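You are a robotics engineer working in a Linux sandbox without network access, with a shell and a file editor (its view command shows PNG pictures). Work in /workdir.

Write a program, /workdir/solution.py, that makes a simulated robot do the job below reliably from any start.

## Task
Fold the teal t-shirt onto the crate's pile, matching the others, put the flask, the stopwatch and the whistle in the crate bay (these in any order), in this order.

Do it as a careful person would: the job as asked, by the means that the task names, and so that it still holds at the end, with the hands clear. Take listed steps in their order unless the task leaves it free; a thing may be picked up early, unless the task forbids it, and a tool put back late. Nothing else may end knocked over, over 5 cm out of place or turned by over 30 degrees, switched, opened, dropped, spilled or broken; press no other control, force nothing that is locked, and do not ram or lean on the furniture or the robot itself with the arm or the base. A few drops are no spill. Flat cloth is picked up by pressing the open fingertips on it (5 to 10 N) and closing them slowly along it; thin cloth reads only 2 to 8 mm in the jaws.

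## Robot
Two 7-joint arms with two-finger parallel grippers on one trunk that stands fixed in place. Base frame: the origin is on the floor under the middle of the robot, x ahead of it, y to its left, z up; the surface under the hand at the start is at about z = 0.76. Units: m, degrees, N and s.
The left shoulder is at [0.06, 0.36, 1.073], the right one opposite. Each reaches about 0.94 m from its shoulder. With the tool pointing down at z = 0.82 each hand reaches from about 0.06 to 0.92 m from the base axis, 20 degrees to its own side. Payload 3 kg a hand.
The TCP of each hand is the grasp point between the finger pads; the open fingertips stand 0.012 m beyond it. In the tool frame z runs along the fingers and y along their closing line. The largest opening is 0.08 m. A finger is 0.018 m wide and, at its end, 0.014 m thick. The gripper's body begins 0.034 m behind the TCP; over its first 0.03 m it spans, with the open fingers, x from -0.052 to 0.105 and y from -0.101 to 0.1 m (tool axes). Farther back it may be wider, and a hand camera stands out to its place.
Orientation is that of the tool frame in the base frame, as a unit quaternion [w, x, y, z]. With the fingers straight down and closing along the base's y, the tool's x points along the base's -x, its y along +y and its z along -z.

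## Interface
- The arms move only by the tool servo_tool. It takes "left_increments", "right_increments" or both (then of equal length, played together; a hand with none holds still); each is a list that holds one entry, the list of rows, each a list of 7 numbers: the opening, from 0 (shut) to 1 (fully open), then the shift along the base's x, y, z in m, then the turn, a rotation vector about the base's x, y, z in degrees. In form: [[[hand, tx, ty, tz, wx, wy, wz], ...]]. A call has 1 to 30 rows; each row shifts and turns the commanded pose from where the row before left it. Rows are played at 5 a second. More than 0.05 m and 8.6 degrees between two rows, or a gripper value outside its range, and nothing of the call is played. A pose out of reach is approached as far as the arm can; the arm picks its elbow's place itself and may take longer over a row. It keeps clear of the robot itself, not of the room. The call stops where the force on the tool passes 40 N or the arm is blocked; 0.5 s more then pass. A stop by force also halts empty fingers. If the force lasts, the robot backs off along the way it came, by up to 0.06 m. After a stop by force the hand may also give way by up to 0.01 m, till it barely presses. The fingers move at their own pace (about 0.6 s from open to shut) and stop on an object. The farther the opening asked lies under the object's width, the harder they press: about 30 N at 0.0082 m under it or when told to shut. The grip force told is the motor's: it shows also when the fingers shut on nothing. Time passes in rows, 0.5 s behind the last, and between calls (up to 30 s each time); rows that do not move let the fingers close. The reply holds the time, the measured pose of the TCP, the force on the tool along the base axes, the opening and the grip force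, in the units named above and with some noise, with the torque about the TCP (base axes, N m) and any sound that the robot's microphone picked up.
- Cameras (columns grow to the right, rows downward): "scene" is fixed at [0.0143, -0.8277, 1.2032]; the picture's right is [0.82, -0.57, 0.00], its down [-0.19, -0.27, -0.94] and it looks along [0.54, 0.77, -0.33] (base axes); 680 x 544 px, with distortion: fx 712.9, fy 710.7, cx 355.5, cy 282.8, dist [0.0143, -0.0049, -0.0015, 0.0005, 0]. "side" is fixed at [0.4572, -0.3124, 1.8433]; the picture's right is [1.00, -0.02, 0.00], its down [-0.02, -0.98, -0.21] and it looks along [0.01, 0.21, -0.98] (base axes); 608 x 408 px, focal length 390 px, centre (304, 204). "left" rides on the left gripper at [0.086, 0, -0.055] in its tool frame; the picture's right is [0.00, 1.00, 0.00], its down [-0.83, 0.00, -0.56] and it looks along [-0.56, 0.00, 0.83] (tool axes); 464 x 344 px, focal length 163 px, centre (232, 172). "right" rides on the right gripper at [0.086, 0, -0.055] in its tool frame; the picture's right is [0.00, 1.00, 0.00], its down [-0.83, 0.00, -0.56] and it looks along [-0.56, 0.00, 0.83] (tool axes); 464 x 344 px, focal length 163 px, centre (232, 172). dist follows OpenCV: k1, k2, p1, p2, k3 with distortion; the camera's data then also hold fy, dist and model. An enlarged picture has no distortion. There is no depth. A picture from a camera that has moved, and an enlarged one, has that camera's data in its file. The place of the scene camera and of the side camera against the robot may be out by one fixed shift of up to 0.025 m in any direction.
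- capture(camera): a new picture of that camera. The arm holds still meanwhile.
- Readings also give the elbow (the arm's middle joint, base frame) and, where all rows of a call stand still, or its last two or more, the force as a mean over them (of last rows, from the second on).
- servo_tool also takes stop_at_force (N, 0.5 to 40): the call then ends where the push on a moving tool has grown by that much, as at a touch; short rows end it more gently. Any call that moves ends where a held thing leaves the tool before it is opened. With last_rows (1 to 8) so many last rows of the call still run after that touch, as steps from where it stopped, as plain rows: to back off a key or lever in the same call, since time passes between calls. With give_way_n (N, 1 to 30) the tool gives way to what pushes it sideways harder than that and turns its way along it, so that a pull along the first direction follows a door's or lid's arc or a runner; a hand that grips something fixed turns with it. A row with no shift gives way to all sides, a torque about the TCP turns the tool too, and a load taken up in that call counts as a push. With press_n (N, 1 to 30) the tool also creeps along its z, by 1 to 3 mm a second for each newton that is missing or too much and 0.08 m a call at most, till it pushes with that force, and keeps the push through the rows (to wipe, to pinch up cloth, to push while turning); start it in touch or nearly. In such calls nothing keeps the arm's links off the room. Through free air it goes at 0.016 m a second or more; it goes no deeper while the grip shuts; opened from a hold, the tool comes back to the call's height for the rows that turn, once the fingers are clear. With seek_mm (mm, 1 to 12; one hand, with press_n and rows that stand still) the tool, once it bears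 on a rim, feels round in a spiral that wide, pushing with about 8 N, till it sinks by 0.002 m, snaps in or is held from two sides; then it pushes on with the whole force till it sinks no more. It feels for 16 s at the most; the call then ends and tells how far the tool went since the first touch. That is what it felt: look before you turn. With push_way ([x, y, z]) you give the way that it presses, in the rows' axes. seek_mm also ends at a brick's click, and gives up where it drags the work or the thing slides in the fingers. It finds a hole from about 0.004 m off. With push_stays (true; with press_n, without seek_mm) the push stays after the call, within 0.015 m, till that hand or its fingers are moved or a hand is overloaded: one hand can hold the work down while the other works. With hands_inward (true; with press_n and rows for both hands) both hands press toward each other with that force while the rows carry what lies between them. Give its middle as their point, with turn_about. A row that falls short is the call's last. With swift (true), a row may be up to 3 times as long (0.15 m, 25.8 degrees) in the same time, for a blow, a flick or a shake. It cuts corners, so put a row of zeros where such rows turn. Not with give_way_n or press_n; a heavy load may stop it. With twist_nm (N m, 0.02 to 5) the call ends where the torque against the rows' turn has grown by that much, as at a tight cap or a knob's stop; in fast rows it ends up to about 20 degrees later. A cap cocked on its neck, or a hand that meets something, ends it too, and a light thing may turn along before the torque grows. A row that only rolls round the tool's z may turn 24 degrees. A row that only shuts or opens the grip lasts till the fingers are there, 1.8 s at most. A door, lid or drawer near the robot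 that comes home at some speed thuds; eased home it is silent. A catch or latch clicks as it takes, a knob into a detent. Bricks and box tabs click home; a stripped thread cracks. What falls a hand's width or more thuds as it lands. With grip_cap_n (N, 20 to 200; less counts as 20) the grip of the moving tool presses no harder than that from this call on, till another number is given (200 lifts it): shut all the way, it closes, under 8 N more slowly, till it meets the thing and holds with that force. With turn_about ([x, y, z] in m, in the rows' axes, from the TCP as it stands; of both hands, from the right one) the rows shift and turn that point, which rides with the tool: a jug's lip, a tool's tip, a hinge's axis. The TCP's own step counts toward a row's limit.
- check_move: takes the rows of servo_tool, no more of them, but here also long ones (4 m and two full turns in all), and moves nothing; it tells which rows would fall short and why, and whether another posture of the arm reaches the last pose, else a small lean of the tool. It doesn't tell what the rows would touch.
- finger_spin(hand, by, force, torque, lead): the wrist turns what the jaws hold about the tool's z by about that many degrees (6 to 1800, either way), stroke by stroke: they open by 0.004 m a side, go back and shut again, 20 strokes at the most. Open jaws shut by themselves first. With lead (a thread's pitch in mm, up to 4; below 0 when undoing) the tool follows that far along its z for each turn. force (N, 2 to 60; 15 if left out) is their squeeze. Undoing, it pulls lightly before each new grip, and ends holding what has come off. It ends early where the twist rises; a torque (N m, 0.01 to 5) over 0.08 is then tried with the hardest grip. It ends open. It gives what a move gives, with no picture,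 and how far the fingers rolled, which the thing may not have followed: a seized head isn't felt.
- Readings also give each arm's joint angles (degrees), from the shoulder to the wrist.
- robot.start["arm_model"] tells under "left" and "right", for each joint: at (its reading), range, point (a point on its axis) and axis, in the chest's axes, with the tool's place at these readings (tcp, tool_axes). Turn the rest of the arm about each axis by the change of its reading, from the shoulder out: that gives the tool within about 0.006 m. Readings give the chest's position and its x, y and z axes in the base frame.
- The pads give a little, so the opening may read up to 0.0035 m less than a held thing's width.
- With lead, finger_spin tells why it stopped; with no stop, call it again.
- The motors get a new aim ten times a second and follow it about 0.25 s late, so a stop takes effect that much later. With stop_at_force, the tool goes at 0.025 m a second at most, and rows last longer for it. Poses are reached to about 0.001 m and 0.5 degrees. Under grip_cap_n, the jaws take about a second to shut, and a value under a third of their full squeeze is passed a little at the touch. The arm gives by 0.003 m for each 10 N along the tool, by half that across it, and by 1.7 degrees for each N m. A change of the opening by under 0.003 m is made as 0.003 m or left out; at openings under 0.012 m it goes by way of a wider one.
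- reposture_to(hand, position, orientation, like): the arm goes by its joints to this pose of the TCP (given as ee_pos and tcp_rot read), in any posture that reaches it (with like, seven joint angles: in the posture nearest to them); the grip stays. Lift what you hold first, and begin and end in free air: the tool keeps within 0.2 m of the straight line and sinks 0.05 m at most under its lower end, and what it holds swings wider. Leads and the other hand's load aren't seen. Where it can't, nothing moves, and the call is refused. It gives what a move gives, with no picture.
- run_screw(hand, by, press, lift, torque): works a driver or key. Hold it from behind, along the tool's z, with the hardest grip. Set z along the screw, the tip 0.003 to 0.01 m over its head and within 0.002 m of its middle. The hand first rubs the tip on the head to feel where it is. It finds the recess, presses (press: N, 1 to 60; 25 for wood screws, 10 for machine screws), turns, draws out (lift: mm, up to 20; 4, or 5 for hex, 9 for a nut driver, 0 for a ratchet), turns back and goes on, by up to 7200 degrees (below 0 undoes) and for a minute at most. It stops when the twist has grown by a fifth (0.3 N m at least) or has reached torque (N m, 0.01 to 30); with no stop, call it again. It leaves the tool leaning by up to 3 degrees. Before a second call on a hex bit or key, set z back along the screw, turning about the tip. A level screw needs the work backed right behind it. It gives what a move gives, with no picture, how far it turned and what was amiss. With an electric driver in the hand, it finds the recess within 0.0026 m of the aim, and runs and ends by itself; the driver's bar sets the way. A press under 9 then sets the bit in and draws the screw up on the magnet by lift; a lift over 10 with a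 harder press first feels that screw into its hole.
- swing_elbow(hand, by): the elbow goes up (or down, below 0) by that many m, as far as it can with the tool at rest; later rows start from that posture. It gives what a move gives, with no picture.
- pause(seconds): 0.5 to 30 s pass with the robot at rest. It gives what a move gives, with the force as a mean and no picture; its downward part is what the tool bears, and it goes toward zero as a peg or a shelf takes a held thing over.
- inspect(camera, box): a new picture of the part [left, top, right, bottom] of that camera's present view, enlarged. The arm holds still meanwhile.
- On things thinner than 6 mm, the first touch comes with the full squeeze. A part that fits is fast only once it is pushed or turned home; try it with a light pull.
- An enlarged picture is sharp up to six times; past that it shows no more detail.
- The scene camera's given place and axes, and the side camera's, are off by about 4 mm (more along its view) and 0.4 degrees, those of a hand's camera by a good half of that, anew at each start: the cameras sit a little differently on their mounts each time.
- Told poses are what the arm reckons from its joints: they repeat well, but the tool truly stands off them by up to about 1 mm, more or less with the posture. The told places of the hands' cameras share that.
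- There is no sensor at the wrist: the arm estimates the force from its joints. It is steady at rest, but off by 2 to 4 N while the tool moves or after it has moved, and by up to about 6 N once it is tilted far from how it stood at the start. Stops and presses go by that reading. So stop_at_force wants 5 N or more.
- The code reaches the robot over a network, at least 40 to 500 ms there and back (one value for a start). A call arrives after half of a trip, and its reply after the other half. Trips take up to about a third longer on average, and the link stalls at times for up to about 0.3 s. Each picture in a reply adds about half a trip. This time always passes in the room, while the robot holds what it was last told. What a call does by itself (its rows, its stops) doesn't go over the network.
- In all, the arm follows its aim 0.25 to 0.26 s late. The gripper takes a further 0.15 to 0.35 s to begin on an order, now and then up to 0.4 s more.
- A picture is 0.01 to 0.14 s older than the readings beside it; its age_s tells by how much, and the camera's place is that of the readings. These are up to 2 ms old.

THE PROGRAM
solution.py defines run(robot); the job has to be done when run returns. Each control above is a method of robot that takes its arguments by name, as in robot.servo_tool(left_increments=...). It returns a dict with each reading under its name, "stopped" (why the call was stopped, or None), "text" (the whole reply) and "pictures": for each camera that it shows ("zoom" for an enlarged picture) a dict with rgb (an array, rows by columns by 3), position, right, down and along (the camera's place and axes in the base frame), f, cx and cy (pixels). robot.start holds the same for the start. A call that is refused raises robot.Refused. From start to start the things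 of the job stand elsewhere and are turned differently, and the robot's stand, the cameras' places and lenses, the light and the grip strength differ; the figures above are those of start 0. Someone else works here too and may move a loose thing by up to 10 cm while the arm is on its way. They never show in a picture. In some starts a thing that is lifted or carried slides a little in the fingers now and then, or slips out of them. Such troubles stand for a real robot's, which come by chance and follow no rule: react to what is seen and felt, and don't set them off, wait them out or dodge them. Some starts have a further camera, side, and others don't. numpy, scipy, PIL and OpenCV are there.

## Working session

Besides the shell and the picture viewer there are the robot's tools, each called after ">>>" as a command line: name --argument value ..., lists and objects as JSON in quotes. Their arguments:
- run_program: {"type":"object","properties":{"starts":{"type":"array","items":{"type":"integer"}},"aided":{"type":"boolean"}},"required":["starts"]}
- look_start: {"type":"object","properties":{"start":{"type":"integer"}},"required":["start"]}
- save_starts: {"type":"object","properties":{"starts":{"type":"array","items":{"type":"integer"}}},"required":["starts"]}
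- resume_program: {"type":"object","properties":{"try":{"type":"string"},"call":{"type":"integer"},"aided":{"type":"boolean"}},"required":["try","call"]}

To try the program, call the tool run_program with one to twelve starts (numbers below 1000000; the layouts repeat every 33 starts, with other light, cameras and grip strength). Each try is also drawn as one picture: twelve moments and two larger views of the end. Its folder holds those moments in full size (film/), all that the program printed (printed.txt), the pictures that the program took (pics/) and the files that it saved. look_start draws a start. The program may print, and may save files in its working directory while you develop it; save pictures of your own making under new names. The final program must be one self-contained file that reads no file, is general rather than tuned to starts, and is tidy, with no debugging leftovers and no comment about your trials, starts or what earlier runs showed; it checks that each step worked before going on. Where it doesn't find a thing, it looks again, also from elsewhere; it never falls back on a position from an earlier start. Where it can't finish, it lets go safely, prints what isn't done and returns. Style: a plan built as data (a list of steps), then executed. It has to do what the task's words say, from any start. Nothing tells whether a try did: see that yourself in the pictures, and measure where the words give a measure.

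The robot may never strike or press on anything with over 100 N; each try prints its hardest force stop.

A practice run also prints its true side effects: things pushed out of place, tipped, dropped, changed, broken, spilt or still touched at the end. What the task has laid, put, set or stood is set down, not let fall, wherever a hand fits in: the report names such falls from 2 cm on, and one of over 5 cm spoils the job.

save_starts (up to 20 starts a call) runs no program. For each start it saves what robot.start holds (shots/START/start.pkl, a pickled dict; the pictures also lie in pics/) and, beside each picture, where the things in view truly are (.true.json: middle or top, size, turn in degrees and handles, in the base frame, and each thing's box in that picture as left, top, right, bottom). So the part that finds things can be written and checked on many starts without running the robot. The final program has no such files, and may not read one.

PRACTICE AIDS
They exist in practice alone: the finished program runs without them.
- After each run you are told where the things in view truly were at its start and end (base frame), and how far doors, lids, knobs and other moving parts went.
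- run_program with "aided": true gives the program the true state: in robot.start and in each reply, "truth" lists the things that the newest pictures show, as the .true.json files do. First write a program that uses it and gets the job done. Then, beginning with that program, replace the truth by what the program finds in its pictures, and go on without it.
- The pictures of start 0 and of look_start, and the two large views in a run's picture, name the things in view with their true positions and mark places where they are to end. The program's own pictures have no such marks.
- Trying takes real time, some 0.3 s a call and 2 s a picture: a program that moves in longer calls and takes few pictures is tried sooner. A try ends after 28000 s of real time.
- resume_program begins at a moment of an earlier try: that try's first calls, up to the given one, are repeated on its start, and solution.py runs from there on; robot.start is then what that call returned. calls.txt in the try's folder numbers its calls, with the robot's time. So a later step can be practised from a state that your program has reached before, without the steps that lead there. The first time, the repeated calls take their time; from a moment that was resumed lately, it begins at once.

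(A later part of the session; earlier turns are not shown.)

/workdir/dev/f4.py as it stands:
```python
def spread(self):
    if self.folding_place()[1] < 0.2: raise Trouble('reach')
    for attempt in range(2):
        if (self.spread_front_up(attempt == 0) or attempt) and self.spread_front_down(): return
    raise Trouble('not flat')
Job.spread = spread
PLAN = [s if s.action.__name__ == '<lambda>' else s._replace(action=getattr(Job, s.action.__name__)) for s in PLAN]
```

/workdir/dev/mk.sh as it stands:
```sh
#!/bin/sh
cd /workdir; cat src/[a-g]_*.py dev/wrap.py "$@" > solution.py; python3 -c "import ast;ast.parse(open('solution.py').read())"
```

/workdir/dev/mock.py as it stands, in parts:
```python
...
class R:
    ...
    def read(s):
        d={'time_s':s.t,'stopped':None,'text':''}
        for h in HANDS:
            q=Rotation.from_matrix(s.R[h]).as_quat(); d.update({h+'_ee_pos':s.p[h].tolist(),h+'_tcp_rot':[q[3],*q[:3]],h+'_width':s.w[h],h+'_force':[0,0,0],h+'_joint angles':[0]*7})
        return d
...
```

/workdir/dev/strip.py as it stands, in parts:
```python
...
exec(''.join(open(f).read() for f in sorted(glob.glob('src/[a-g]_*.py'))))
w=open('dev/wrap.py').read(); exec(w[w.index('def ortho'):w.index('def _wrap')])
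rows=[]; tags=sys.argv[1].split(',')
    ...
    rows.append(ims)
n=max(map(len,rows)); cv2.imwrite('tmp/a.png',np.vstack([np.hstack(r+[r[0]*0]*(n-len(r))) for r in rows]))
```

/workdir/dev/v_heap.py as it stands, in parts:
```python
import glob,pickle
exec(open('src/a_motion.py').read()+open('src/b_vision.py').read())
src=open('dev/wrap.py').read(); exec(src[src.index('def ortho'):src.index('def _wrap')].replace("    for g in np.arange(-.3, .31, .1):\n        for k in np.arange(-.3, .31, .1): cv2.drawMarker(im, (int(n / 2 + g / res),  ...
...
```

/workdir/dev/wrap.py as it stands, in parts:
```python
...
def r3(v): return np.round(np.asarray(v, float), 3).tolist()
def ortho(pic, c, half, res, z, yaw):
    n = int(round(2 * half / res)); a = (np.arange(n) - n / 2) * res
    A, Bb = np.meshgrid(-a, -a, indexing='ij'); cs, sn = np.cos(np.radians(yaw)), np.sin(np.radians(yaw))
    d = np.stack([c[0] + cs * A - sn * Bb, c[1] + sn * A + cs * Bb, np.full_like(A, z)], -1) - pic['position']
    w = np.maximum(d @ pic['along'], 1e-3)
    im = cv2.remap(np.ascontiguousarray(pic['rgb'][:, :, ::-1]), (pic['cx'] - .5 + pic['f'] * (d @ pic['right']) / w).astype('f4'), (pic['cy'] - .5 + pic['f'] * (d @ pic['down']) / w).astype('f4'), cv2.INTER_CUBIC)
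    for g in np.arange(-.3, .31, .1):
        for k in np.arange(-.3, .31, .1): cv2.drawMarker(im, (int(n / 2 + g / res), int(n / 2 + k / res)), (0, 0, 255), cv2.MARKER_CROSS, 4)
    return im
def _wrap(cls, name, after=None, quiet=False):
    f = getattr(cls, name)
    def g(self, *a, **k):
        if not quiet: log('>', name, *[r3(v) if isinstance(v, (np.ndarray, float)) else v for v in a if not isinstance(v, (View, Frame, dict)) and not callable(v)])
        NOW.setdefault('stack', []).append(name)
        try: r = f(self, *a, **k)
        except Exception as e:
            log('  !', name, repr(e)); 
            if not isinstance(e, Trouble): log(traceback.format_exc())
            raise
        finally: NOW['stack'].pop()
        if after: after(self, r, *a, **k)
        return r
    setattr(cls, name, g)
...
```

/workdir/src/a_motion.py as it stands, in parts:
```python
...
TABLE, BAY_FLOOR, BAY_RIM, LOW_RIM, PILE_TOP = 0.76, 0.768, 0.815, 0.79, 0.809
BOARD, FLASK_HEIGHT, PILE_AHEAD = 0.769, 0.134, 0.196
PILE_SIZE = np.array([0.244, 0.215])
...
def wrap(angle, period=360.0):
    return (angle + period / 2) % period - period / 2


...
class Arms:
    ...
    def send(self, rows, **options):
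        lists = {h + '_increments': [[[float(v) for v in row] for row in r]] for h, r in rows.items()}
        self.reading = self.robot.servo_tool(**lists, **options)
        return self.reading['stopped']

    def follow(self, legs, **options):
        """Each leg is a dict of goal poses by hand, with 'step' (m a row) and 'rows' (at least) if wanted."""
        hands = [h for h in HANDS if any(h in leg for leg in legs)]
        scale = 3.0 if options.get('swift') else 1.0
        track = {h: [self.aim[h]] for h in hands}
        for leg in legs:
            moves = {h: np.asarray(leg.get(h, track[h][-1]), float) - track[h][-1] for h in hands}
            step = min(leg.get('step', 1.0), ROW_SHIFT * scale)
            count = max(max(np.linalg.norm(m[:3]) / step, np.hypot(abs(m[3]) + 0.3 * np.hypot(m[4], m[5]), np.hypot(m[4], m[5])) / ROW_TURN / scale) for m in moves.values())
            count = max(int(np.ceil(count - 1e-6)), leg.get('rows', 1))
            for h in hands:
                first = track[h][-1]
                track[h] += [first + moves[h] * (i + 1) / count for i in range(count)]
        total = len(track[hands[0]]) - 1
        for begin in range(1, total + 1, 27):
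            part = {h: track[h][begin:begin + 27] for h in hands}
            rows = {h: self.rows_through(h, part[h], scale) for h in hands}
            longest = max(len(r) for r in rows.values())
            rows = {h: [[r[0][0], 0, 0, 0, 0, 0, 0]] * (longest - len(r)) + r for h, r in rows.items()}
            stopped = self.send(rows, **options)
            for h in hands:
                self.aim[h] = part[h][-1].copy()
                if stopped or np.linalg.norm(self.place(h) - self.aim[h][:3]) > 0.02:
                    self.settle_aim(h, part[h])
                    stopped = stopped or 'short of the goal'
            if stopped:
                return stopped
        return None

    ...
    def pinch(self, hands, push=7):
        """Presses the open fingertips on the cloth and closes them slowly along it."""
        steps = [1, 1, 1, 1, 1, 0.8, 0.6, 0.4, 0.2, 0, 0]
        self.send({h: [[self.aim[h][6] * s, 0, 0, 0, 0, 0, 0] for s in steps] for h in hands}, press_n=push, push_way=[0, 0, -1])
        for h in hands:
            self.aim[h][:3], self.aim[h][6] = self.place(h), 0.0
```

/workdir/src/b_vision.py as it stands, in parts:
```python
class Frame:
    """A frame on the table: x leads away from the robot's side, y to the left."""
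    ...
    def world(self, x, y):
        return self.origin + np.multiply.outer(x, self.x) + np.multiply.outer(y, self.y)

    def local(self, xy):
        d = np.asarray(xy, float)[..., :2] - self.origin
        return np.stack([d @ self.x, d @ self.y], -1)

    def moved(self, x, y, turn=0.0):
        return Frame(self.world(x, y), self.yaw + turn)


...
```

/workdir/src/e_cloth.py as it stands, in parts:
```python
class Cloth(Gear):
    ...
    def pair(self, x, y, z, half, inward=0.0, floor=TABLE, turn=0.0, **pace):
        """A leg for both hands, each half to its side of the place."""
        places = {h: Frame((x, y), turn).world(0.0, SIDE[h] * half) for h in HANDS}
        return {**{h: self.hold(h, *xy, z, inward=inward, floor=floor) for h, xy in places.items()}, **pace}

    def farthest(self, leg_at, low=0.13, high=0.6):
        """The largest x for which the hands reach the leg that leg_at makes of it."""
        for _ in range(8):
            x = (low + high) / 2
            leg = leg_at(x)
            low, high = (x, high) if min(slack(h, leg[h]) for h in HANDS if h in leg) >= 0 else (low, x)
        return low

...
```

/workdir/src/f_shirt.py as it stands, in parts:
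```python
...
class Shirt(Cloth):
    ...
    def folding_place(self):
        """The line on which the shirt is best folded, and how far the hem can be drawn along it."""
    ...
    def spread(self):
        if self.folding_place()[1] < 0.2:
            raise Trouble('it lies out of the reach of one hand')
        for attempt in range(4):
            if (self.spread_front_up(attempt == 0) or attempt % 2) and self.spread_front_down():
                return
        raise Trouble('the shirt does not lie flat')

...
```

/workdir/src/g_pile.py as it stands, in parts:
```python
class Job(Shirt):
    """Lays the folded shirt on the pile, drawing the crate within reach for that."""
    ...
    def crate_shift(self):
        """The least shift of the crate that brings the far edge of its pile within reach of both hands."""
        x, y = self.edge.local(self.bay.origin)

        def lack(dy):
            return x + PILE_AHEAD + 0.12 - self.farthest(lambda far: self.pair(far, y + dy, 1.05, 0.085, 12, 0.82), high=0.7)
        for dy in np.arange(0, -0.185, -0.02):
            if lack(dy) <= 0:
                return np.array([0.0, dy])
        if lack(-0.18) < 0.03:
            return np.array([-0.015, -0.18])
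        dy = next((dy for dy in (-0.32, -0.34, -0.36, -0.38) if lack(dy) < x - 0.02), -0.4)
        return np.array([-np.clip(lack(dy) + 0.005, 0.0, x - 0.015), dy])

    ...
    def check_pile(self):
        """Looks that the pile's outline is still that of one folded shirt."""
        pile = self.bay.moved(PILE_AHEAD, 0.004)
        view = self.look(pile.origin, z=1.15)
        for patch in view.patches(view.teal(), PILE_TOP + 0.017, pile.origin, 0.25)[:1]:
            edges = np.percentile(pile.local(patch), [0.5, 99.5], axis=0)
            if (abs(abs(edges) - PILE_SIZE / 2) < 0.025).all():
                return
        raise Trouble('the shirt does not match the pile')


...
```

View /workdir/runs/025_start43/film.png

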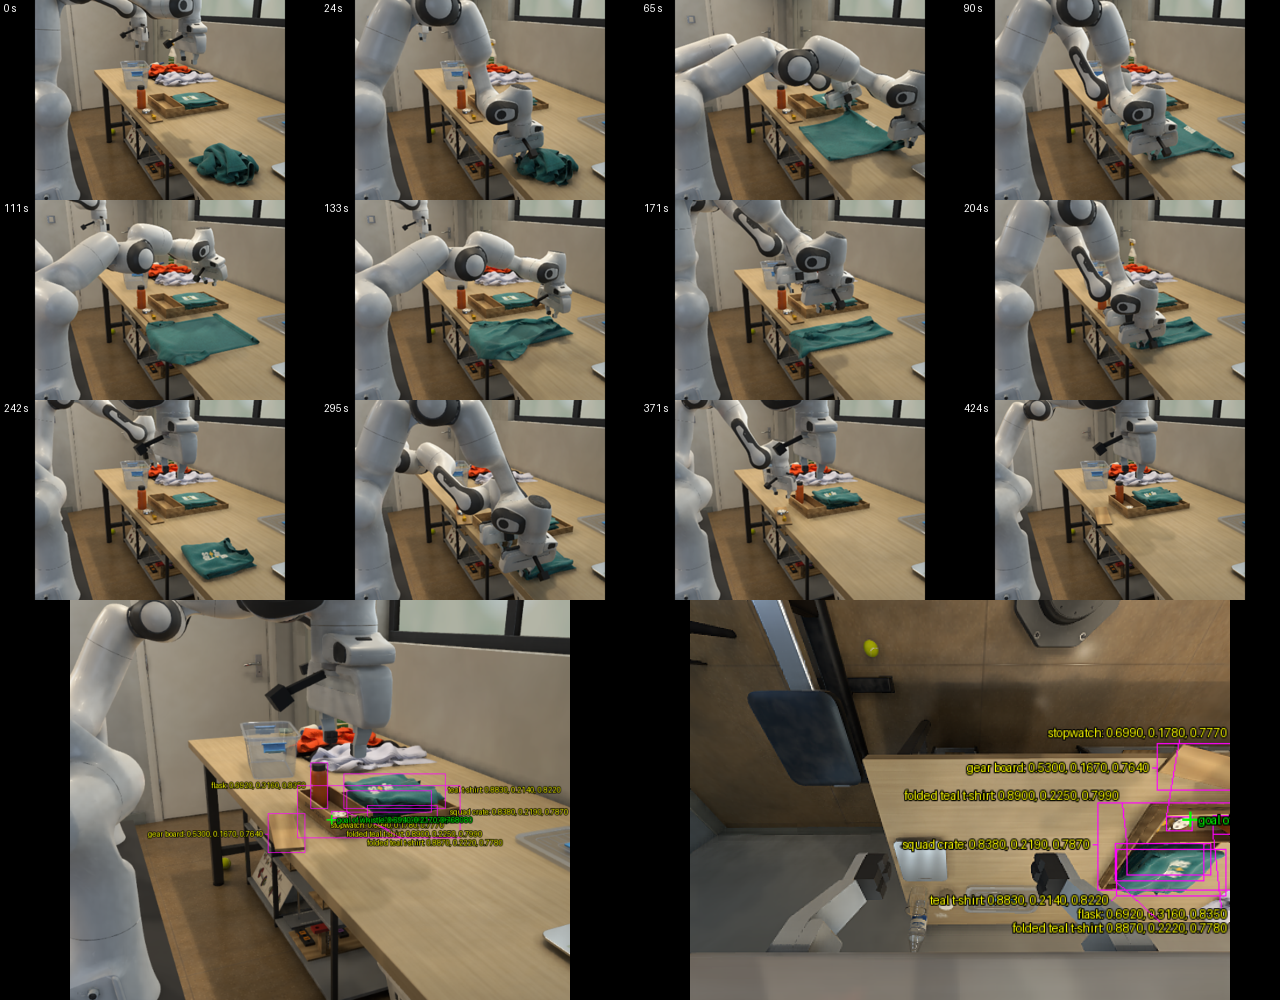

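```bash
cd /workdir && ls shots | wc -l; python3 - <<'E'
import json,glob,numpy as np
exec(''.join(open(f).read() for f in sorted(glob.glob('src/[a-g]_*.py'))))
rows=[]
for d in sorted(glob.glob('shots/*'),key=lambda s:int(s.split('/')[1])):
    T={}
    for f in glob.glob(d+'/pics/*.true.json'):
        j=json.load(open(f)); 
        for t in (j if isinstance(j,list) else j.get('things',j)): T[t['name']]=t
    if d.endswith('/0'): print(T.get('gear board'),T.get('squad crate'),T.get('flask'))
    try:
        c=T['squad crate']; b=T['gear board']; f=T['flask']
    except KeyError: continue
    g=lambda t:np.array(t.get('middle',t.get('top'))[:2])
    n=int(d.split('/')[1])%33; yaw={2:45,5:-45,25:-45}.get(n,0)
    fr=Frame(g(c),yaw).moved(-0.144-0.185,0)
    print(d[6:],np.round(fr.local(g(b)),3),np.round(fr.local(g(f)),3),b.get('turn'),end=' | ')
E
```

```text
36
{'name': 'gear board', 'centre': [0.512, 0.21, 0.764], 'size': [0.26, 0.075, 0.009], 'yaw': -89.0, 'tilt': 0, 'foot_top_z': [0.76, 0.769], 'box': [152, 74, 279, 114]} {'name': 'squad crate', 'centre': [0.78, 0.21, 0.787], 'size': [0.28, 0.4, 0.055], 'yaw': -90.0, 'tilt': 0, 'foot_top_z': [0.76, 0.815], 'box': [152, 125, 282, 236]} {'name': 'flask', 'centre': [0.511, 0.303, 0.836], 'size': [0.05, 0.05, 0.134], 'yaw': -97.0, 'tilt': 0, 'foot_top_z': [0.769, 0.903], 'box': [248, 81, 286, 123]}Traceback (most recent call last):
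  File "<stdin>", line 15, in <module>
  File "<stdin>", line 13, in <lambda>
TypeError: 'NoneType' object is not subscriptable
```

```bash
cd /workdir && python3 - <<'E'
import json,glob,numpy as np
exec(''.join(open(f).read() for f in sorted(glob.glob('src/[a-g]_*.py'))))
for d in sorted(glob.glob('shots/*'),key=lambda s:int(s.split('/')[1])):
    T={}
    for f in glob.glob(d+'/pics/*.true.json'):
        j=json.load(open(f)); 
        for t in (j if isinstance(j,list) else j.get('things',j)): T[t['name']]=t
    try:
        c=T['squad crate']; b=T['gear board']; f=T['flask']
    except KeyError: continue
    g=lambda t:np.array(t['centre'][:2])
    n=int(d.split('/')[1])%33; yaw={2:45,5:-45,25:-45}.get(n,0)
    fr=Frame(g(c),yaw).moved(-0.144-0.185,0)
    print(d[6:],(1000*fr.local(g(b))).round().astype(int),(1000*fr.local(g(f))).round().astype(int),b['yaw']-yaw+90,end=' | ')
E
grep -h "crate_shift \[" runs/02*/log.txt | awk '{print $5,$6,$7,$8}' | sort | uniq -c | tail -30
```

```text
0 [61  0] [60 93] 1.0 | 1 [ 67 -29] [72 64] -3.0 | 4 [70 11] [ 70 104] 0.0 | 6 [64 34] [ 66 -59] 181.0 | 7 [ 58 -21] [59 72] -1.0 | 8 [ 62 -30] [66 63] -3.0 | 9 [ 67 -18] [72 75] -3.0 | 10 [ 61 -42] [59 50] 1.0 | 11 [ 59 -12] [63 81] -2.0 | 14 [ 73 -10] [73 83] 0.0 | 15 [61 55] [ 47 -37] 171.0 | 16 [ 58 -31] [62 62] -2.0 | 17 [ 70 111] [ 73 204] -2.0 | 18 [ 55 -14] [53 79] 1.0 | 20 [56 10] [ 57 103] -1.0 | 21 [ 63 -33] [65 60] -1.0 | 23 [ 56 -12] [53 81] 1.0 | 26 [ 70 -26] [67 67] 2.0 | 27 [ 59 -11] [60 82] -1.0 | 28 [ 56 -62] [49 31] 5.0 | 29 [ 69 -42] [69 51] 0.0 | 30 [ 60 -18] [56 75] 2.0 | 31 [ 77 -57] [79 36] -1.0 | 32 [ 67 -28] [72 65] -3.0 | 33 [61 -1] [60 92] 1.0 |       1 [ 0. -0.08] 
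      2 [ 0. -0.14] 
      1 [ 0. -0.18] 
      4 [-0.015 -0.18 ] 
      1 [-0.08656129 -0.32 ] 
      1 [-0.08755021 -0.32 ] 
      1 [-0.09489642 -0.32 ] 
      1 [-0.09602779 -0.32 ] 
      1 [-0.09619418 -0.32 ] 
      1 [-0.10639765 -0.32 ] 
      1 [-0.12362462 -0.32 ] 
      1 [-0.12774685 -0.41 ] 
      1 [-0.12882116 -0.32 ] 
      1 [-0.15945862 -0.36 ] 
      1 [-0.1652212 -0.36 ] 
      9 [0. 0.]  
```

```bash
cd /workdir && ls runs/025_start43/*.pkl | xargs -n1 basename | tr '\n' ' '; cat > dev/top.py <<'E'
import glob,pickle,sys
exec(''.join(open(f).read() for f in sorted(glob.glob('src/[a-g]_*.py'))))
w=open('dev/wrap.py').read(); exec(w[w.index('def ortho'):w.index('def _wrap')])
ims=[]; cx,cy,r=map(float,sys.argv[2].split(','))
for n in sys.argv[3:]:
    f=glob.glob(f'runs/{sys.argv[1]}/{int(n):02d}_*.pkl')[0]
    d=pickle.load(open(f,'rb')); e=Frame(*d['edge'])
    im=ortho(d['pic'],e.world(cx,cy),r,r/190,0.77,e.yaw).copy(); im=np.clip(im*(125/np.median(im[im>0])),0,255).astype('u1')
    cv2.putText(im,f.split('/')[-1][:-4],(4,16),0,.55,(0,0,255),2); ims.append(im)
cv2.imwrite('tmp/a.png',np.hstack(ims))
E
python3 dev/top.py 025_start43 0.15,-0.15,0.3 5 10 11 12 13 14
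```

```text
01_survey.pkl 02_take_sleeves.pkl 03_take_sleeves.pkl 04_spread_front_up.pkl 05_spread_front_down.pkl 06_fold_sides.pkl 07_fold_sides.pkl 08_hitch.pkl 09_fold_in_half.pkl 10_push_piece.pkl 11_find_bay.pkl 12_draw_crate.pkl 13_check_pile.pkl 14_find_bay.pkl 15_find_bay.pkl 16_search.pkl 17_find_bay.pkl 18_search.pkl 19_find_bay.pkl 20_search.pkl 21_find_bay.pkl 22_search.pkl 23_find_bay.pkl 24_search.pkl 25_find_bay.pkl 26_search.pkl 
```

View /workdir/tmp/a.png

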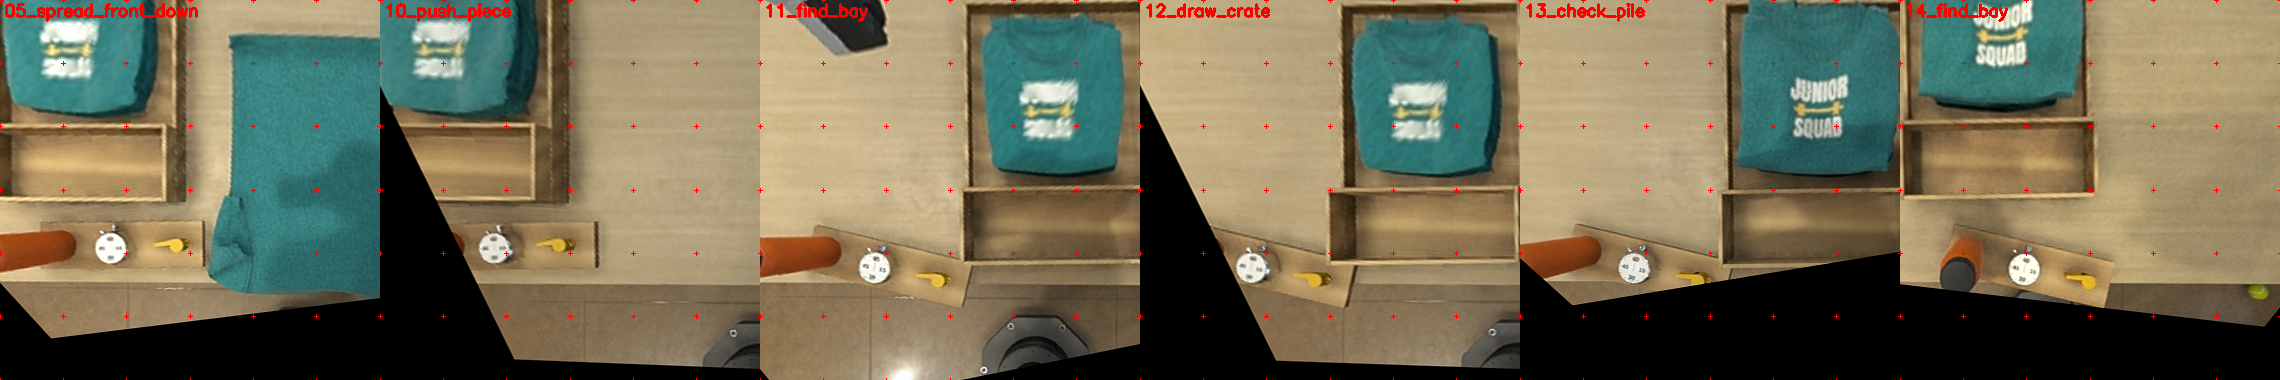

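```bash
cd /workdir && python3 - <<'E'
p='src/g_pile.py'; s=open(p).read()
old="        dy = next((dy for dy in (-0.32, -0.34, -0.36, -0.38) if lack(dy) < x - 0.02), -0.4)\n"
new="""        board_end = -0.2 if self.flask is None else self.edge.local(self.flask)[1] - BOARD_PAST_FLASK
        dy = next((dy for dy in np.arange(np.clip(board_end - 0.165 - y, -0.36, -0.32), -0.39, -0.02) if lack(dy) < x - 0.02), -0.4)
"""
assert old in s; s=s.replace(old,new)
s=s.replace("""            if (abs(abs(edges) - PILE_SIZE / 2) < 0.025).all():""","""            if (abs(abs(edges) - PILE_SIZE / 2) < 0.025).all() and (abs(edges[1] - edges[0] - PILE_SIZE) < 0.03).all():""")
open(p,'w').write(s)
p='src/a_motion.py'; s=open(p).read()
s=s.replace("BOARD, FLASK_HEIGHT, PILE_AHEAD = 0.769, 0.134, 0.196","BOARD, BOARD_PAST_FLASK, FLASK_HEIGHT, PILE_AHEAD = 0.769, 0.223, 0.134, 0.196")
old=s[s.index("        steps = [1, 1, 1, 1, 1, 0.8"):s.index("        for h in hands:\n            self.aim[h][:3], self.aim[h][6]")]
new='''        for steps in ([1, 1, 1, 1, 1, 0.8, 0.6, 0.4, 0.2, 0, 0], [0.1, 0, 0]):
            if not self.send({h: [[self.aim[h][6] * s, 0, 0, 0, 0, 0, 0] for s in steps] for h in hands}, press_n=push, push_way=[0, 0, -1]):
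                break
'''
s=s.replace(old,new)
open(p,'w').write(s)
p='src/f_shirt.py'; s=open(p).read()
s=s.replace('''        if self.folding_place()[1] < 0.2:
''','''        line = self.folding_place()[0]
        if self.farthest(lambda x: self.pair(x, line, 0.8, 0.08, 12)) < 0.25:
''')
open(p,'w').write(s)
E
cat > dev/t_reach.py <<'E'
import glob
exec(''.join(open(f).read() for f in sorted(glob.glob('src/[a-g]_*.py'))))
B={0:(.636,.21),1:(.736,.26),2:(.407,.634,45),3:(.736,.31),4:(.586,.31),5:(.704,-.266,-45),7:(.536,.06),8:(.536,.26),9:(.487,.21),10:(.687,.22),11:(.436,.16),12:(.636,.66),14:(.387,.11),15:(.636,.16),16:(.686,.26),17:(.686,.21),18:(.486,.2),20:(.436,.06),23:(.586,.21),24:(.686,.41),26:(.636,.26),27:(.386,.01),28:(.436,-.14),29:(.436,.26),32:(.486,.31)}
for n,b in B.items():
    j=Job.__new__(Job); j.bay=Frame(b[:2],b[2] if len(b)>2 else 0); j.edge=j.bay.moved(-.185,0); j.flask=j.edge.world(.06,.055)
    y,hem=j.folding_place(); print(n,y,'hem %.3f half %.3f'%(hem,j.farthest(lambda x:j.pair(x,y,.8,.08,12))),np.round(j.crate_shift(),3))
E
python3 dev/t_reach.py; grep -c . runs/025_start60/log.txt; grep -h "11 stopped" runs/02[45]*/log.txt | cut -c1-120
```

```text
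0 -0.39 hem 0.411 half 0.369 [-0.015 -0.18 ]
1 -0.42 hem 0.319 half 0.277 [-0.129 -0.333]
2 -0.45 hem 0.130 half 0.130 [-0.17 -0.4 ]
3 -0.45 hem 0.308 half 0.288 [-0.111 -0.333]
4 -0.45 hem 0.459 half 0.438 [ 0.   -0.18]
5 -0.45 hem 0.132 half 0.130 [-0.17 -0.4 ]
7 -0.39 hem 0.424 half 0.352 [0. 0.]
8 -0.45 hem 0.469 half 0.462 [ 0.   -0.04]
9 -0.45 hem 0.474 half 0.477 [0. 0.]
10 -0.39 hem 0.365 half 0.323 [-0.098 -0.333]
11 -0.45 hem 0.500 half 0.486 [0. 0.]
12 -0.49 hem 0.416 half 0.374 [-0.164 -0.353]
14 -0.45 hem 0.500 half 0.492 [0. 0.]
15 -0.39 hem 0.385 half 0.337 [ 0.   -0.16]
16 -0.45 hem 0.358 half 0.314 [-0.078 -0.333]
17 -0.39 hem 0.361 half 0.319 [-0.1   -0.333]
18 -0.45 hem 0.474 half 0.470 [0. 0.]
20 -0.39 hem 0.500 half 0.451 [0. 0.]
23 -0.39 hem 0.462 half 0.418 [ 0.   -0.08]
24 -0.42 hem 0.383 half 0.393 [-0.08  -0.333]
26 -0.45 hem 0.407 half 0.363 [-0.015 -0.18 ]
27 -0.39 hem 0.500 half 0.448 [0. 0.]
28 -0.39 hem 0.315 half 0.167 [0. 0.]
29 -0.45 hem 0.500 half 0.563 [0. 0.]
32 -0.45 hem 0.474 half 0.538 [ 0.   -0.02]
231
  438  49.1     11 stopped in row 9 (left hand): the held thing left the tool; the commanded pose is now the measured on
 2052 226.4     11 stopped in row 9 (right hand): the held thing left the tool; the commanded pose is now the measured o
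 1707 204.8     11 stopped in row 9 (right hand): the held thing left the tool; the commanded pose is now the measured o
```

```bash
cd /workdir && sed -i 's/0.8, 0.08, 12)) < 0.25:/0.8, 0.08, 12)) < 0.22:/' src/f_shirt.py && sh dev/mk.sh dev/f4.py && python3 dev/mock.py 2>&1 | tail -4; cp solution.py tmp/sol_026.py
```

```text
                        ~~~~~~~~^^^
  File "<string>", line 1182, in g
  File "<string>", line 1129, in check_pile
Trouble: the shirt does not match the pile
```

>>> run_program --starts '[54,46,93,89,64,42]'

```text
start 54: the program ran to its end; ended at 466 s after 179 calls; force stops 0; side effects: none; picture: runs/026_start54/film.png
truly, at the start (base frame, m): teal t-shirt middle [0.703, -0.329, 0.79], its own corners (two of the hem, then the upper outer ends) [[0.622, -0.328, 0.762], [0.698, -0.36, 0.764], [0.711, -0.415, 0.761], [0.627, -0.256, 0.761]], the middle of its top edge [0.805, -0.329, 0.769], 18% lying open; flask middle [0.616, 0.32, 0.836], turned -99.0 degrees; crate bay top [0.736, 0.26, 0.768], turned -90.0 degrees; stopwatch middle [0.615, 0.23, 0.778], turned -91.0 degrees; whistle middle [0.61, 0.141, 0.778], turned -79.0 degrees; gear board middle [0.614, 0.227, 0.764], turned -91.0 degrees; table box right latch middle [0.708, 0.624, 0.879], turned to 148.0 degrees (shut 0.0, open 150.0); squad crate middle [0.88, 0.26, 0.787], turned -90.0 degrees
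truly, at the end (base frame, m): teal t-shirt middle [0.933, 0.263, 0.822], its own corners (two of the hem, then the upper outer ends) [[1.043, 0.278, 0.819], [1.056, 0.233, 0.825], [0.945, 0.261, 0.815], [0.93, 0.308, 0.819]], the middle of its top edge [1.04, 0.25, 0.825], 29% lying open; flask middle [0.745, 0.356, 0.835], turned -93.0 degrees; crate bay top [0.746, 0.257, 0.768], turned -90.0 degrees; stopwatch middle [0.748, 0.219, 0.777], turned -129.0 degrees; whistle middle [0.754, 0.171, 0.777], turned -156.0 degrees; gear board middle [0.614, 0.227, 0.764], turned -91.0 degrees; squad crate middle [0.89, 0.258, 0.787], turned -90.0 degrees; folded teal t-shirt middle [0.942, 0.263, 0.799], turned -89.0 degrees; folded teal t-shirt middle [0.94, 0.26, 0.778], turned -90.0 degrees
truly, parts that move: table box right latch turns from 0 (shut) to 150 (open) degrees: 148 at the start, 148 to 148 on the way, 148 at the end; dial turns from 0 (shut) to 355 (open) degrees: 0 at the start, 0 to 0 on the way, 0 at the end; table box carry handle turns from 0 (shut) to 92 (open) degrees: -0 at the start, -0 to -0 on the way, -0 at the end; kitchen scale tare button slides from 0 (shut) to 2 (open) mm: -0 at the start, -0 to -0 on the way, -0 at the end

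start 46: the program ran to its end; ended at 483 s after 181 calls; force stops 2, the hardest at 40 N; side effects: none; picture: runs/026_start46/film.png
truly, at the start (base frame, m): teal t-shirt middle [0.695, -0.268, 0.79], its own corners (two of the hem, then the upper outer ends) [[0.625, -0.227, 0.762], [0.676, -0.292, 0.765], [0.66, -0.347, 0.761], [0.664, -0.167, 0.761]], the middle of its top edge [0.784, -0.317, 0.769], 18% lying open; flask middle [0.621, 0.377, 0.836], turned -102.0 degrees; crate bay top [0.736, 0.31, 0.768], turned -90.0 degrees; stopwatch middle [0.616, 0.287, 0.778], turned -94.0 degrees; whistle middle [0.606, 0.198, 0.778], turned -82.0 degrees; gear board middle [0.614, 0.284, 0.764], turned -94.0 degrees
truly, at the end (base frame, m): teal t-shirt middle [0.934, 0.313, 0.823], its own corners (two of the hem, then the upper outer ends) [[1.001, 0.34, 0.824], [1.033, 0.302, 0.822], [0.925, 0.257, 0.818], [0.986, 0.335, 0.814]], the middle of its top edge [1.056, 0.294, 0.813], 28% lying open; flask middle [0.745, 0.408, 0.835], turned -102.0 degrees; crate bay top [0.747, 0.306, 0.768], turned -89.0 degrees; stopwatch middle [0.754, 0.272, 0.777], turned -126.0 degrees; whistle middle [0.764, 0.223, 0.777], turned -161.0 degrees; gear board middle [0.614, 0.284, 0.764], turned -94.0 degrees; squad crate middle [0.891, 0.309, 0.787], turned -89.0 degrees; folded teal t-shirt middle [0.944, 0.315, 0.799], turned -88.0 degrees; folded teal t-shirt middle [0.941, 0.311, 0.778], turned -90.0 degrees
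truly, parts that move: dial turns from 0 (shut) to 355 (open) degrees: 0 at the start, 0 to 0 on the way, 0 at the end; table box carry handle turns from 0 (shut) to 92 (open) degrees: -0 at the start, -0 to -0 on the way, -0 at the end; kitchen scale tare button slides from 0 (shut) to 2 (open) mm: -0 at the start, -0 to -0 on the way, -0 at the end; table box right latch turns from 0 (shut) to 150 (open) degrees: 148 at the start, 148 to 148 on the way, 148 at the end

start 93: the program ran to its end; ended at 388 s after 180 calls; force stops 0; side effects: none; picture: runs/026_start93/film.png
truly, at the start (base frame, m): teal t-shirt middle [0.315, -0.65, 0.79], its own corners (two of the hem, then the upper outer ends) [[0.237, -0.631, 0.762], [0.304, -0.679, 0.765], [0.304, -0.736, 0.761], [0.259, -0.562, 0.761]], the middle of its top edge [0.415, -0.674, 0.769], 18% lying open; flask middle [0.261, 0.092, 0.836], turned -99.0 degrees; crate bay top [0.386, 0.01, 0.768], turned -90.0 degrees; stopwatch middle [0.261, 0.002, 0.778], turned -91.0 degrees; whistle middle [0.256, -0.087, 0.778], turned -79.0 degrees; squad crate middle [0.53, 0.01, 0.787], turned -90.0 degrees; folded teal t-shirt middle [0.582, 0.014, 0.799], turned -89.0 degrees; gear board middle [0.26, -0.001, 0.764], turned -91.0 degrees; folded teal t-shirt middle [0.58, 0.011, 0.778], turned -91.0 degrees
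truly, at the end (base frame, m): teal t-shirt middle [0.571, 0.02, 0.824], its own corners (two of the hem, then the upper outer ends) [[0.673, 0.022, 0.827], [0.666, -0.034, 0.814], [0.598, -0.036, 0.818], [0.539, 0.116, 0.825]], the middle of its top edge [0.693, 0.031, 0.817], 26% lying open; flask middle [0.387, 0.112, 0.835], turned -47.0 degrees; crate bay top [0.386, 0.01, 0.768], turned -90.0 degrees; stopwatch middle [0.39, -0.022, 0.777], turned -129.0 degrees; whistle middle [0.376, -0.078, 0.777], turned 17.0 degrees; squad crate middle [0.53, 0.01, 0.787], turned -90.0 degrees; folded teal t-shirt middle [0.583, 0.014, 0.799], turned -89.0 degrees; gear board middle [0.26, -0.001, 0.764], turned -91.0 degrees; folded teal t-shirt middle [0.58, 0.011, 0.778], turned -91.0 degrees; kitchen scale tare button middle [0.494, -0.865, 0.779], slid to -0.0 (shut 0.0, open 0.002)
truly, parts that move: table box right latch turns from 0 (shut) to 150 (open) degrees: 148 at the start, 148 to 148 on the way, 148 at the end; table box left latch turns from 0 (shut) to 150 (open) degrees: 148 at the start, 148 to 148 on the way, 148 at the end; kitchen scale tare button slides from 0 (shut) to 2 (open) mm: -0 at the start, -0 to -0 on the way, -0 at the end; dial turns from 0 (shut) to 355 (open) degrees: 0 at the start, 0 to 0 on the way, 0 at the end; table box carry handle turns from 0 (shut) to 92 (open) degrees: -0 at the start, -0 to -0 on the way, -0 at the end

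start 89: the program ran to its end; ended at 506 s after 199 calls; force stops 1, the hardest at 40 N; side effects: none; picture: runs/026_start89/film.png
truly, at the start (base frame, m): teal t-shirt middle [0.574, -0.38, 0.79], its own corners (two of the hem, then the upper outer ends) [[0.498, -0.354, 0.762], [0.561, -0.408, 0.765], [0.555, -0.465, 0.761], [0.526, -0.287, 0.761]], the middle of its top edge [0.671, -0.413, 0.769], 18% lying open; flask middle [0.454, 0.291, 0.836], turned -97.0 degrees; crate bay top [0.586, 0.21, 0.768], turned -90.0 degrees; stopwatch middle [0.458, 0.201, 0.778], turned -89.0 degrees; whistle middle [0.456, 0.111, 0.778], turned -77.0 degrees; gear board middle [0.457, 0.198, 0.764], turned -89.0 degrees; squad crate middle [0.73, 0.21, 0.787], turned -90.0 degrees; table box right latch middle [0.56, 0.604, 0.879], turned to 148.0 degrees (shut 0.0, open 150.0); folded teal t-shirt middle [0.782, 0.214, 0.799], turned -89.0 degrees; folded teal t-shirt middle [0.78, 0.211, 0.778], turned -91.0 degrees
truly, at the end (base frame, m): teal t-shirt middle [0.759, 0.227, 0.827], its own corners (two of the hem, then the upper outer ends) [[0.829, 0.385, 0.787], [0.827, 0.203, 0.82], [0.802, 0.15, 0.827], [0.804, 0.302, 0.817]], the middle of its top edge [0.868, 0.229, 0.811], 27% lying open; flask middle [0.582, 0.322, 0.835], turned -86.0 degrees; crate bay top [0.588, 0.221, 0.768], turned -90.0 degrees; stopwatch middle [0.587, 0.183, 0.777], turned -126.0 degrees; whistle middle [0.576, 0.126, 0.777], turned 16.0 degrees; squad crate middle [0.732, 0.222, 0.787], turned -90.0 degrees; folded teal t-shirt middle [0.785, 0.226, 0.799], turned -89.0 degrees; gear board middle [0.457, 0.198, 0.764], turned -89.0 degrees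; folded teal t-shirt middle [0.782, 0.223, 0.778], turned -90.0 degrees
truly, parts that move: table box right latch turns from 0 (shut) to 150 (open) degrees: 148 at the start, 148 to 148 on the way, 148 at the end; kitchen scale tare button slides from 0 (shut) to 2 (open) mm: -0 at the start, -0 to -0 on the way, -0 at the end; dial turns from 0 (shut) to 355 (open) degrees: 0 at the start, 0 to 0 on the way, 0 at the end; table box carry handle turns from 0 (shut) to 92 (open) degrees: -0 at the start, -0 to -0 on the way, -0 at the end
Not done: see that it matches the pile (the shirt does not match the pile).

start 64: the program ran to its end; ended at 379 s after 170 calls; force stops 0; side effects: none; picture: runs/026_start64/film.png
truly, at the start (base frame, m): teal t-shirt middle [0.473, -0.419, 0.79], its own corners (two of the hem, then the upper outer ends) [[0.393, -0.411, 0.762], [0.467, -0.449, 0.765], [0.475, -0.505, 0.761], [0.404, -0.34, 0.761]], the middle of its top edge [0.575, -0.427, 0.769], 18% lying open; flask middle [0.43, 0.296, 0.836], turned -99.0 degrees; crate bay top [0.536, 0.26, 0.768], turned -90.0 degrees; stopwatch middle [0.429, 0.206, 0.778], turned -91.0 degrees; whistle middle [0.424, 0.116, 0.778], turned -79.0 degrees; gear board middle [0.428, 0.203, 0.764], turned -91.0 degrees; squad crate middle [0.68, 0.26, 0.787], turned -90.0 degrees; folded teal t-shirt middle [0.732, 0.264, 0.799], turned -89.0 degrees; folded teal t-shirt middle [0.73, 0.261, 0.778], turned -91.0 degrees
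truly, at the end (base frame, m): teal t-shirt middle [0.725, 0.271, 0.824], its own corners (two of the hem, then the upper outer ends) [[0.808, 0.289, 0.826], [0.802, 0.232, 0.825], [0.73, 0.208, 0.819], [0.727, 0.37, 0.821]], the middle of its top edge [0.84, 0.275, 0.816], 27% lying open; flask middle [0.542, 0.358, 0.835], turned -88.0 degrees; crate bay top [0.545, 0.263, 0.768], turned -89.0 degrees; stopwatch middle [0.552, 0.224, 0.777], turned -129.0 degrees; whistle middle [0.536, 0.166, 0.777], turned 24.0 degrees; gear board middle [0.428, 0.203, 0.764], turned -91.0 degrees; squad crate middle [0.689, 0.265, 0.787], turned -89.0 degrees; folded teal t-shirt middle [0.741, 0.271, 0.799], turned -89.0 degrees; folded teal t-shirt middle [0.739, 0.268, 0.778], turned -90.0 degrees
truly, parts that move: table box right latch turns from 0 (shut) to 150 (open) degrees: 148 at the start, 148 to 148 on the way, 148 at the end; dial turns from 0 (shut) to 355 (open) degrees: 0 at the start, 0 to 0 on the way, 0 at the end; table box carry handle turns from 0 (shut) to 92 (open) degrees: -0 at the start, -0 to -0 on the way, -0 at the end; kitchen scale tare button slides from 0 (shut) to 2 (open) mm: -0 at the start, -0 to -0 on the way, -0 at the end

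start 42: the program ran to its end; ended at 449 s after 184 calls; force stops 0; side effects: none; picture: runs/026_start42/film.png
truly, at the start (base frame, m): teal t-shirt middle [0.432, -0.471, 0.79], its own corners (two of the hem, then the upper outer ends) [[0.354, -0.451, 0.762], [0.421, -0.5, 0.765], [0.421, -0.557, 0.761], [0.377, -0.382, 0.761]], the middle of its top edge [0.532, -0.496, 0.769], 18% lying open; flask middle [0.374, 0.285, 0.836], turned -101.0 degrees; crate bay top [0.487, 0.212, 0.768], turned -91.0 degrees; stopwatch middle [0.371, 0.195, 0.778], turned -93.0 degrees; whistle middle [0.362, 0.106, 0.778], turned -81.0 degrees; gear board middle [0.369, 0.192, 0.764], turned -93.0 degrees; squad crate middle [0.631, 0.21, 0.787], turned -91.0 degrees; folded teal t-shirt middle [0.683, 0.214, 0.799], turned -90.0 degrees; table box right latch middle [0.486, 0.596, 0.879], turned to 148.0 degrees (shut 0.0, open 150.0); folded teal t-shirt middle [0.68, 0.211, 0.778], turned -91.0 degrees
truly, at the end (base frame, m): teal t-shirt middle [0.669, 0.213, 0.825], its own corners (two of the hem, then the upper outer ends) [[0.761, 0.235, 0.82], [0.755, 0.199, 0.83], [0.679, 0.138, 0.823], [0.641, 0.271, 0.825]], the middle of its top edge [0.792, 0.221, 0.816], 26% lying open; flask middle [0.483, 0.311, 0.835], turned -88.0 degrees; crate bay top [0.487, 0.212, 0.768], turned -91.0 degrees; stopwatch middle [0.483, 0.177, 0.777], turned -100.0 degrees; whistle middle [0.471, 0.119, 0.777], turned 16.0 degrees; table box right latch middle [0.486, 0.596, 0.879], turned to 148.0 degrees (shut 0.0, open 150.0); gear board middle [0.369, 0.192, 0.764], turned -93.0 degrees; storage box middle [0.492, 0.769, 0.84], turned -92.0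 degrees; squad crate middle [0.631, 0.21, 0.787], turned -91.0 degrees; folded teal t-shirt middle [0.683, 0.214, 0.799], turned -90.0 degrees; table box left latch middle [0.498, 0.943, 0.879], turned to 148.0 degrees (shut 0.0, open 150.0); folded teal t-shirt middle [0.68, 0.211, 0.778], turned -91.0 degrees
truly, parts that move: table box right latch turns from 0 (shut) to 150 (open) degrees: 148 at the start, 148 to 148 on the way, 148 at the end; dial turns from 0 (shut) to 355 (open) degrees: 0 at the start, 0 to 0 on the way, 0 at the end; table box carry handle turns from 0 (shut) to 92 (open) degrees: -0 at the start, -0 to -0 on the way, -0 at the end; kitchen scale tare button slides from 0 (shut) to 2 (open) mm: -0 at the start, -0 to -0 on the way, -0 at the end; table box left latch turns from 0 (shut) to 150 (open) degrees: 148 at the start, 148 to 148 on the way, 148 at the end
```

```bash
cd /workdir && python3 dev/pile.py 026; python3 dev/stats.py 026; grep -h STOPPED runs/026*/log.txt | cut -c1-120; grep -h "40 N" runs/026*/log.txt | grep -v STOPPED | sed 's/(the readings.*measured one//' | cut -c1-220
```

```text
026_start42 x [-124 -120  110  122] y [-98 -94  96 100] size [0.246 0.198] fill 0.92
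026_start46 x [-132 -126  108  117] y [-110 -106  104  109] size [0.249 0.219] fill 0.92
026_start54 x [-131 -125  107  115] y [-117 -110  107  113] size [0.246 0.231] fill 0.90
026_start64 x [-126 -122  101  113] y [-105 -100  103  107] size [0.24  0.212] fill 0.92
026_start89 x [-130 -123   94  100] y [-101  -96  126  140] size [0.23 0.24] fill 0.82
026_start93 x [-119 -114  110  123] y [-107 -101  101  114] size [0.241 0.221] fill 0.84
026 42   far 0.502/0.532 near 0.052 half 0.149 sh-ax  -6 skew -0.5 sh [65, -94] mid [81, -99] hem [91, -93] r0 r0 r65 r0 | print 0.109   7
026 46   far 0.342/0.346 near -0.004 half 0.201 sh-ax   4 skew  0.3 sh [97, -95] mid [107, -105] hem [82, -108] r-0 r-0 r-0 r-0 | print 0.115 -13
026 54   far 0.348/0.362 near -0.004 half 0.208 sh-ax   4 skew  0.9 sh [98, -96] mid [103, -105] hem [81, -103] r20 r0 r0 r0 | print 0.098  -4
026 64   far 0.502/0.524 near 0.044 half 0.154 sh-ax -14 skew -1.7 sh [88, -91] mid [106, -96] hem [90, -102] r0 r0 r0 r0 | print 0.117   5
026 89   far 0.486/0.506 near 0.040 half 0.148 sh-ax -15 skew -0.4 sh [74, -100] mid [85, -101] hem [80, -100] r40 r-0 r64 r-0 | print 0.117   4
026 93   far 0.522/0.538 near 0.070 half 0.138 sh-ax -17 skew -1.4 sh [66, -92] mid [84, -92] hem [91, -99] r0 r0 r90 r0 | print 0.092   5
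 2995 277.2 STOPPED stopped in row 4 (left hand): the held thing left the tool; the commanded pose is now the measured o
 1062  88.5 STOPPED short of the goal {'left': [-0.01, 0.002], 'right': [0.005, 0.009]} ['left hand out of reach, approa
 3593 329.7 STOPPED stopped in row 7 (left hand): the force on the tool passed its limit at 40 N (the readings are from 
 4264 436.7 STOPPED stopped in row 7 (left hand): the held thing left the tool; the commanded pose is now the measured o
 2336 211.1 STOPPED short of the goal {'left': [0.145, 0.137, 0.1, 0.057, 0.004, 0.001], 'right': [0.493, 0.469, 0.461, 
  364  45.9     11 stopped in row 7 (left hand): the force on the tool passed its limit at 40 N  r [0.676, -0.339, 0.775] w0.0237 f[0.1, -0.6, 1.5] j3 6 l [0.669, -0.093, 0.774] w0.0246 f[-0.4, -0.9, -1.5] j3 11
  394  47.3     3 stopped in row 1 (left hand): the force on the tool passed its limit at 40 N  r [0.678, -0.339, 0.775] w0.0057 f[0.3, -0.6, 3.5] j3 6 l [0.668, -0.094, 0.774] w0.0050 f[-0.5, -1.3, -0.7] j3 11
 3593 329.7     7 stopped in row 7 (left hand): the force on the tool passed its limit at 40 N  l [0.565, 0.344, 0.828] w0.0323 f[-1.3, -1.5, 0.1] j3 -2
```

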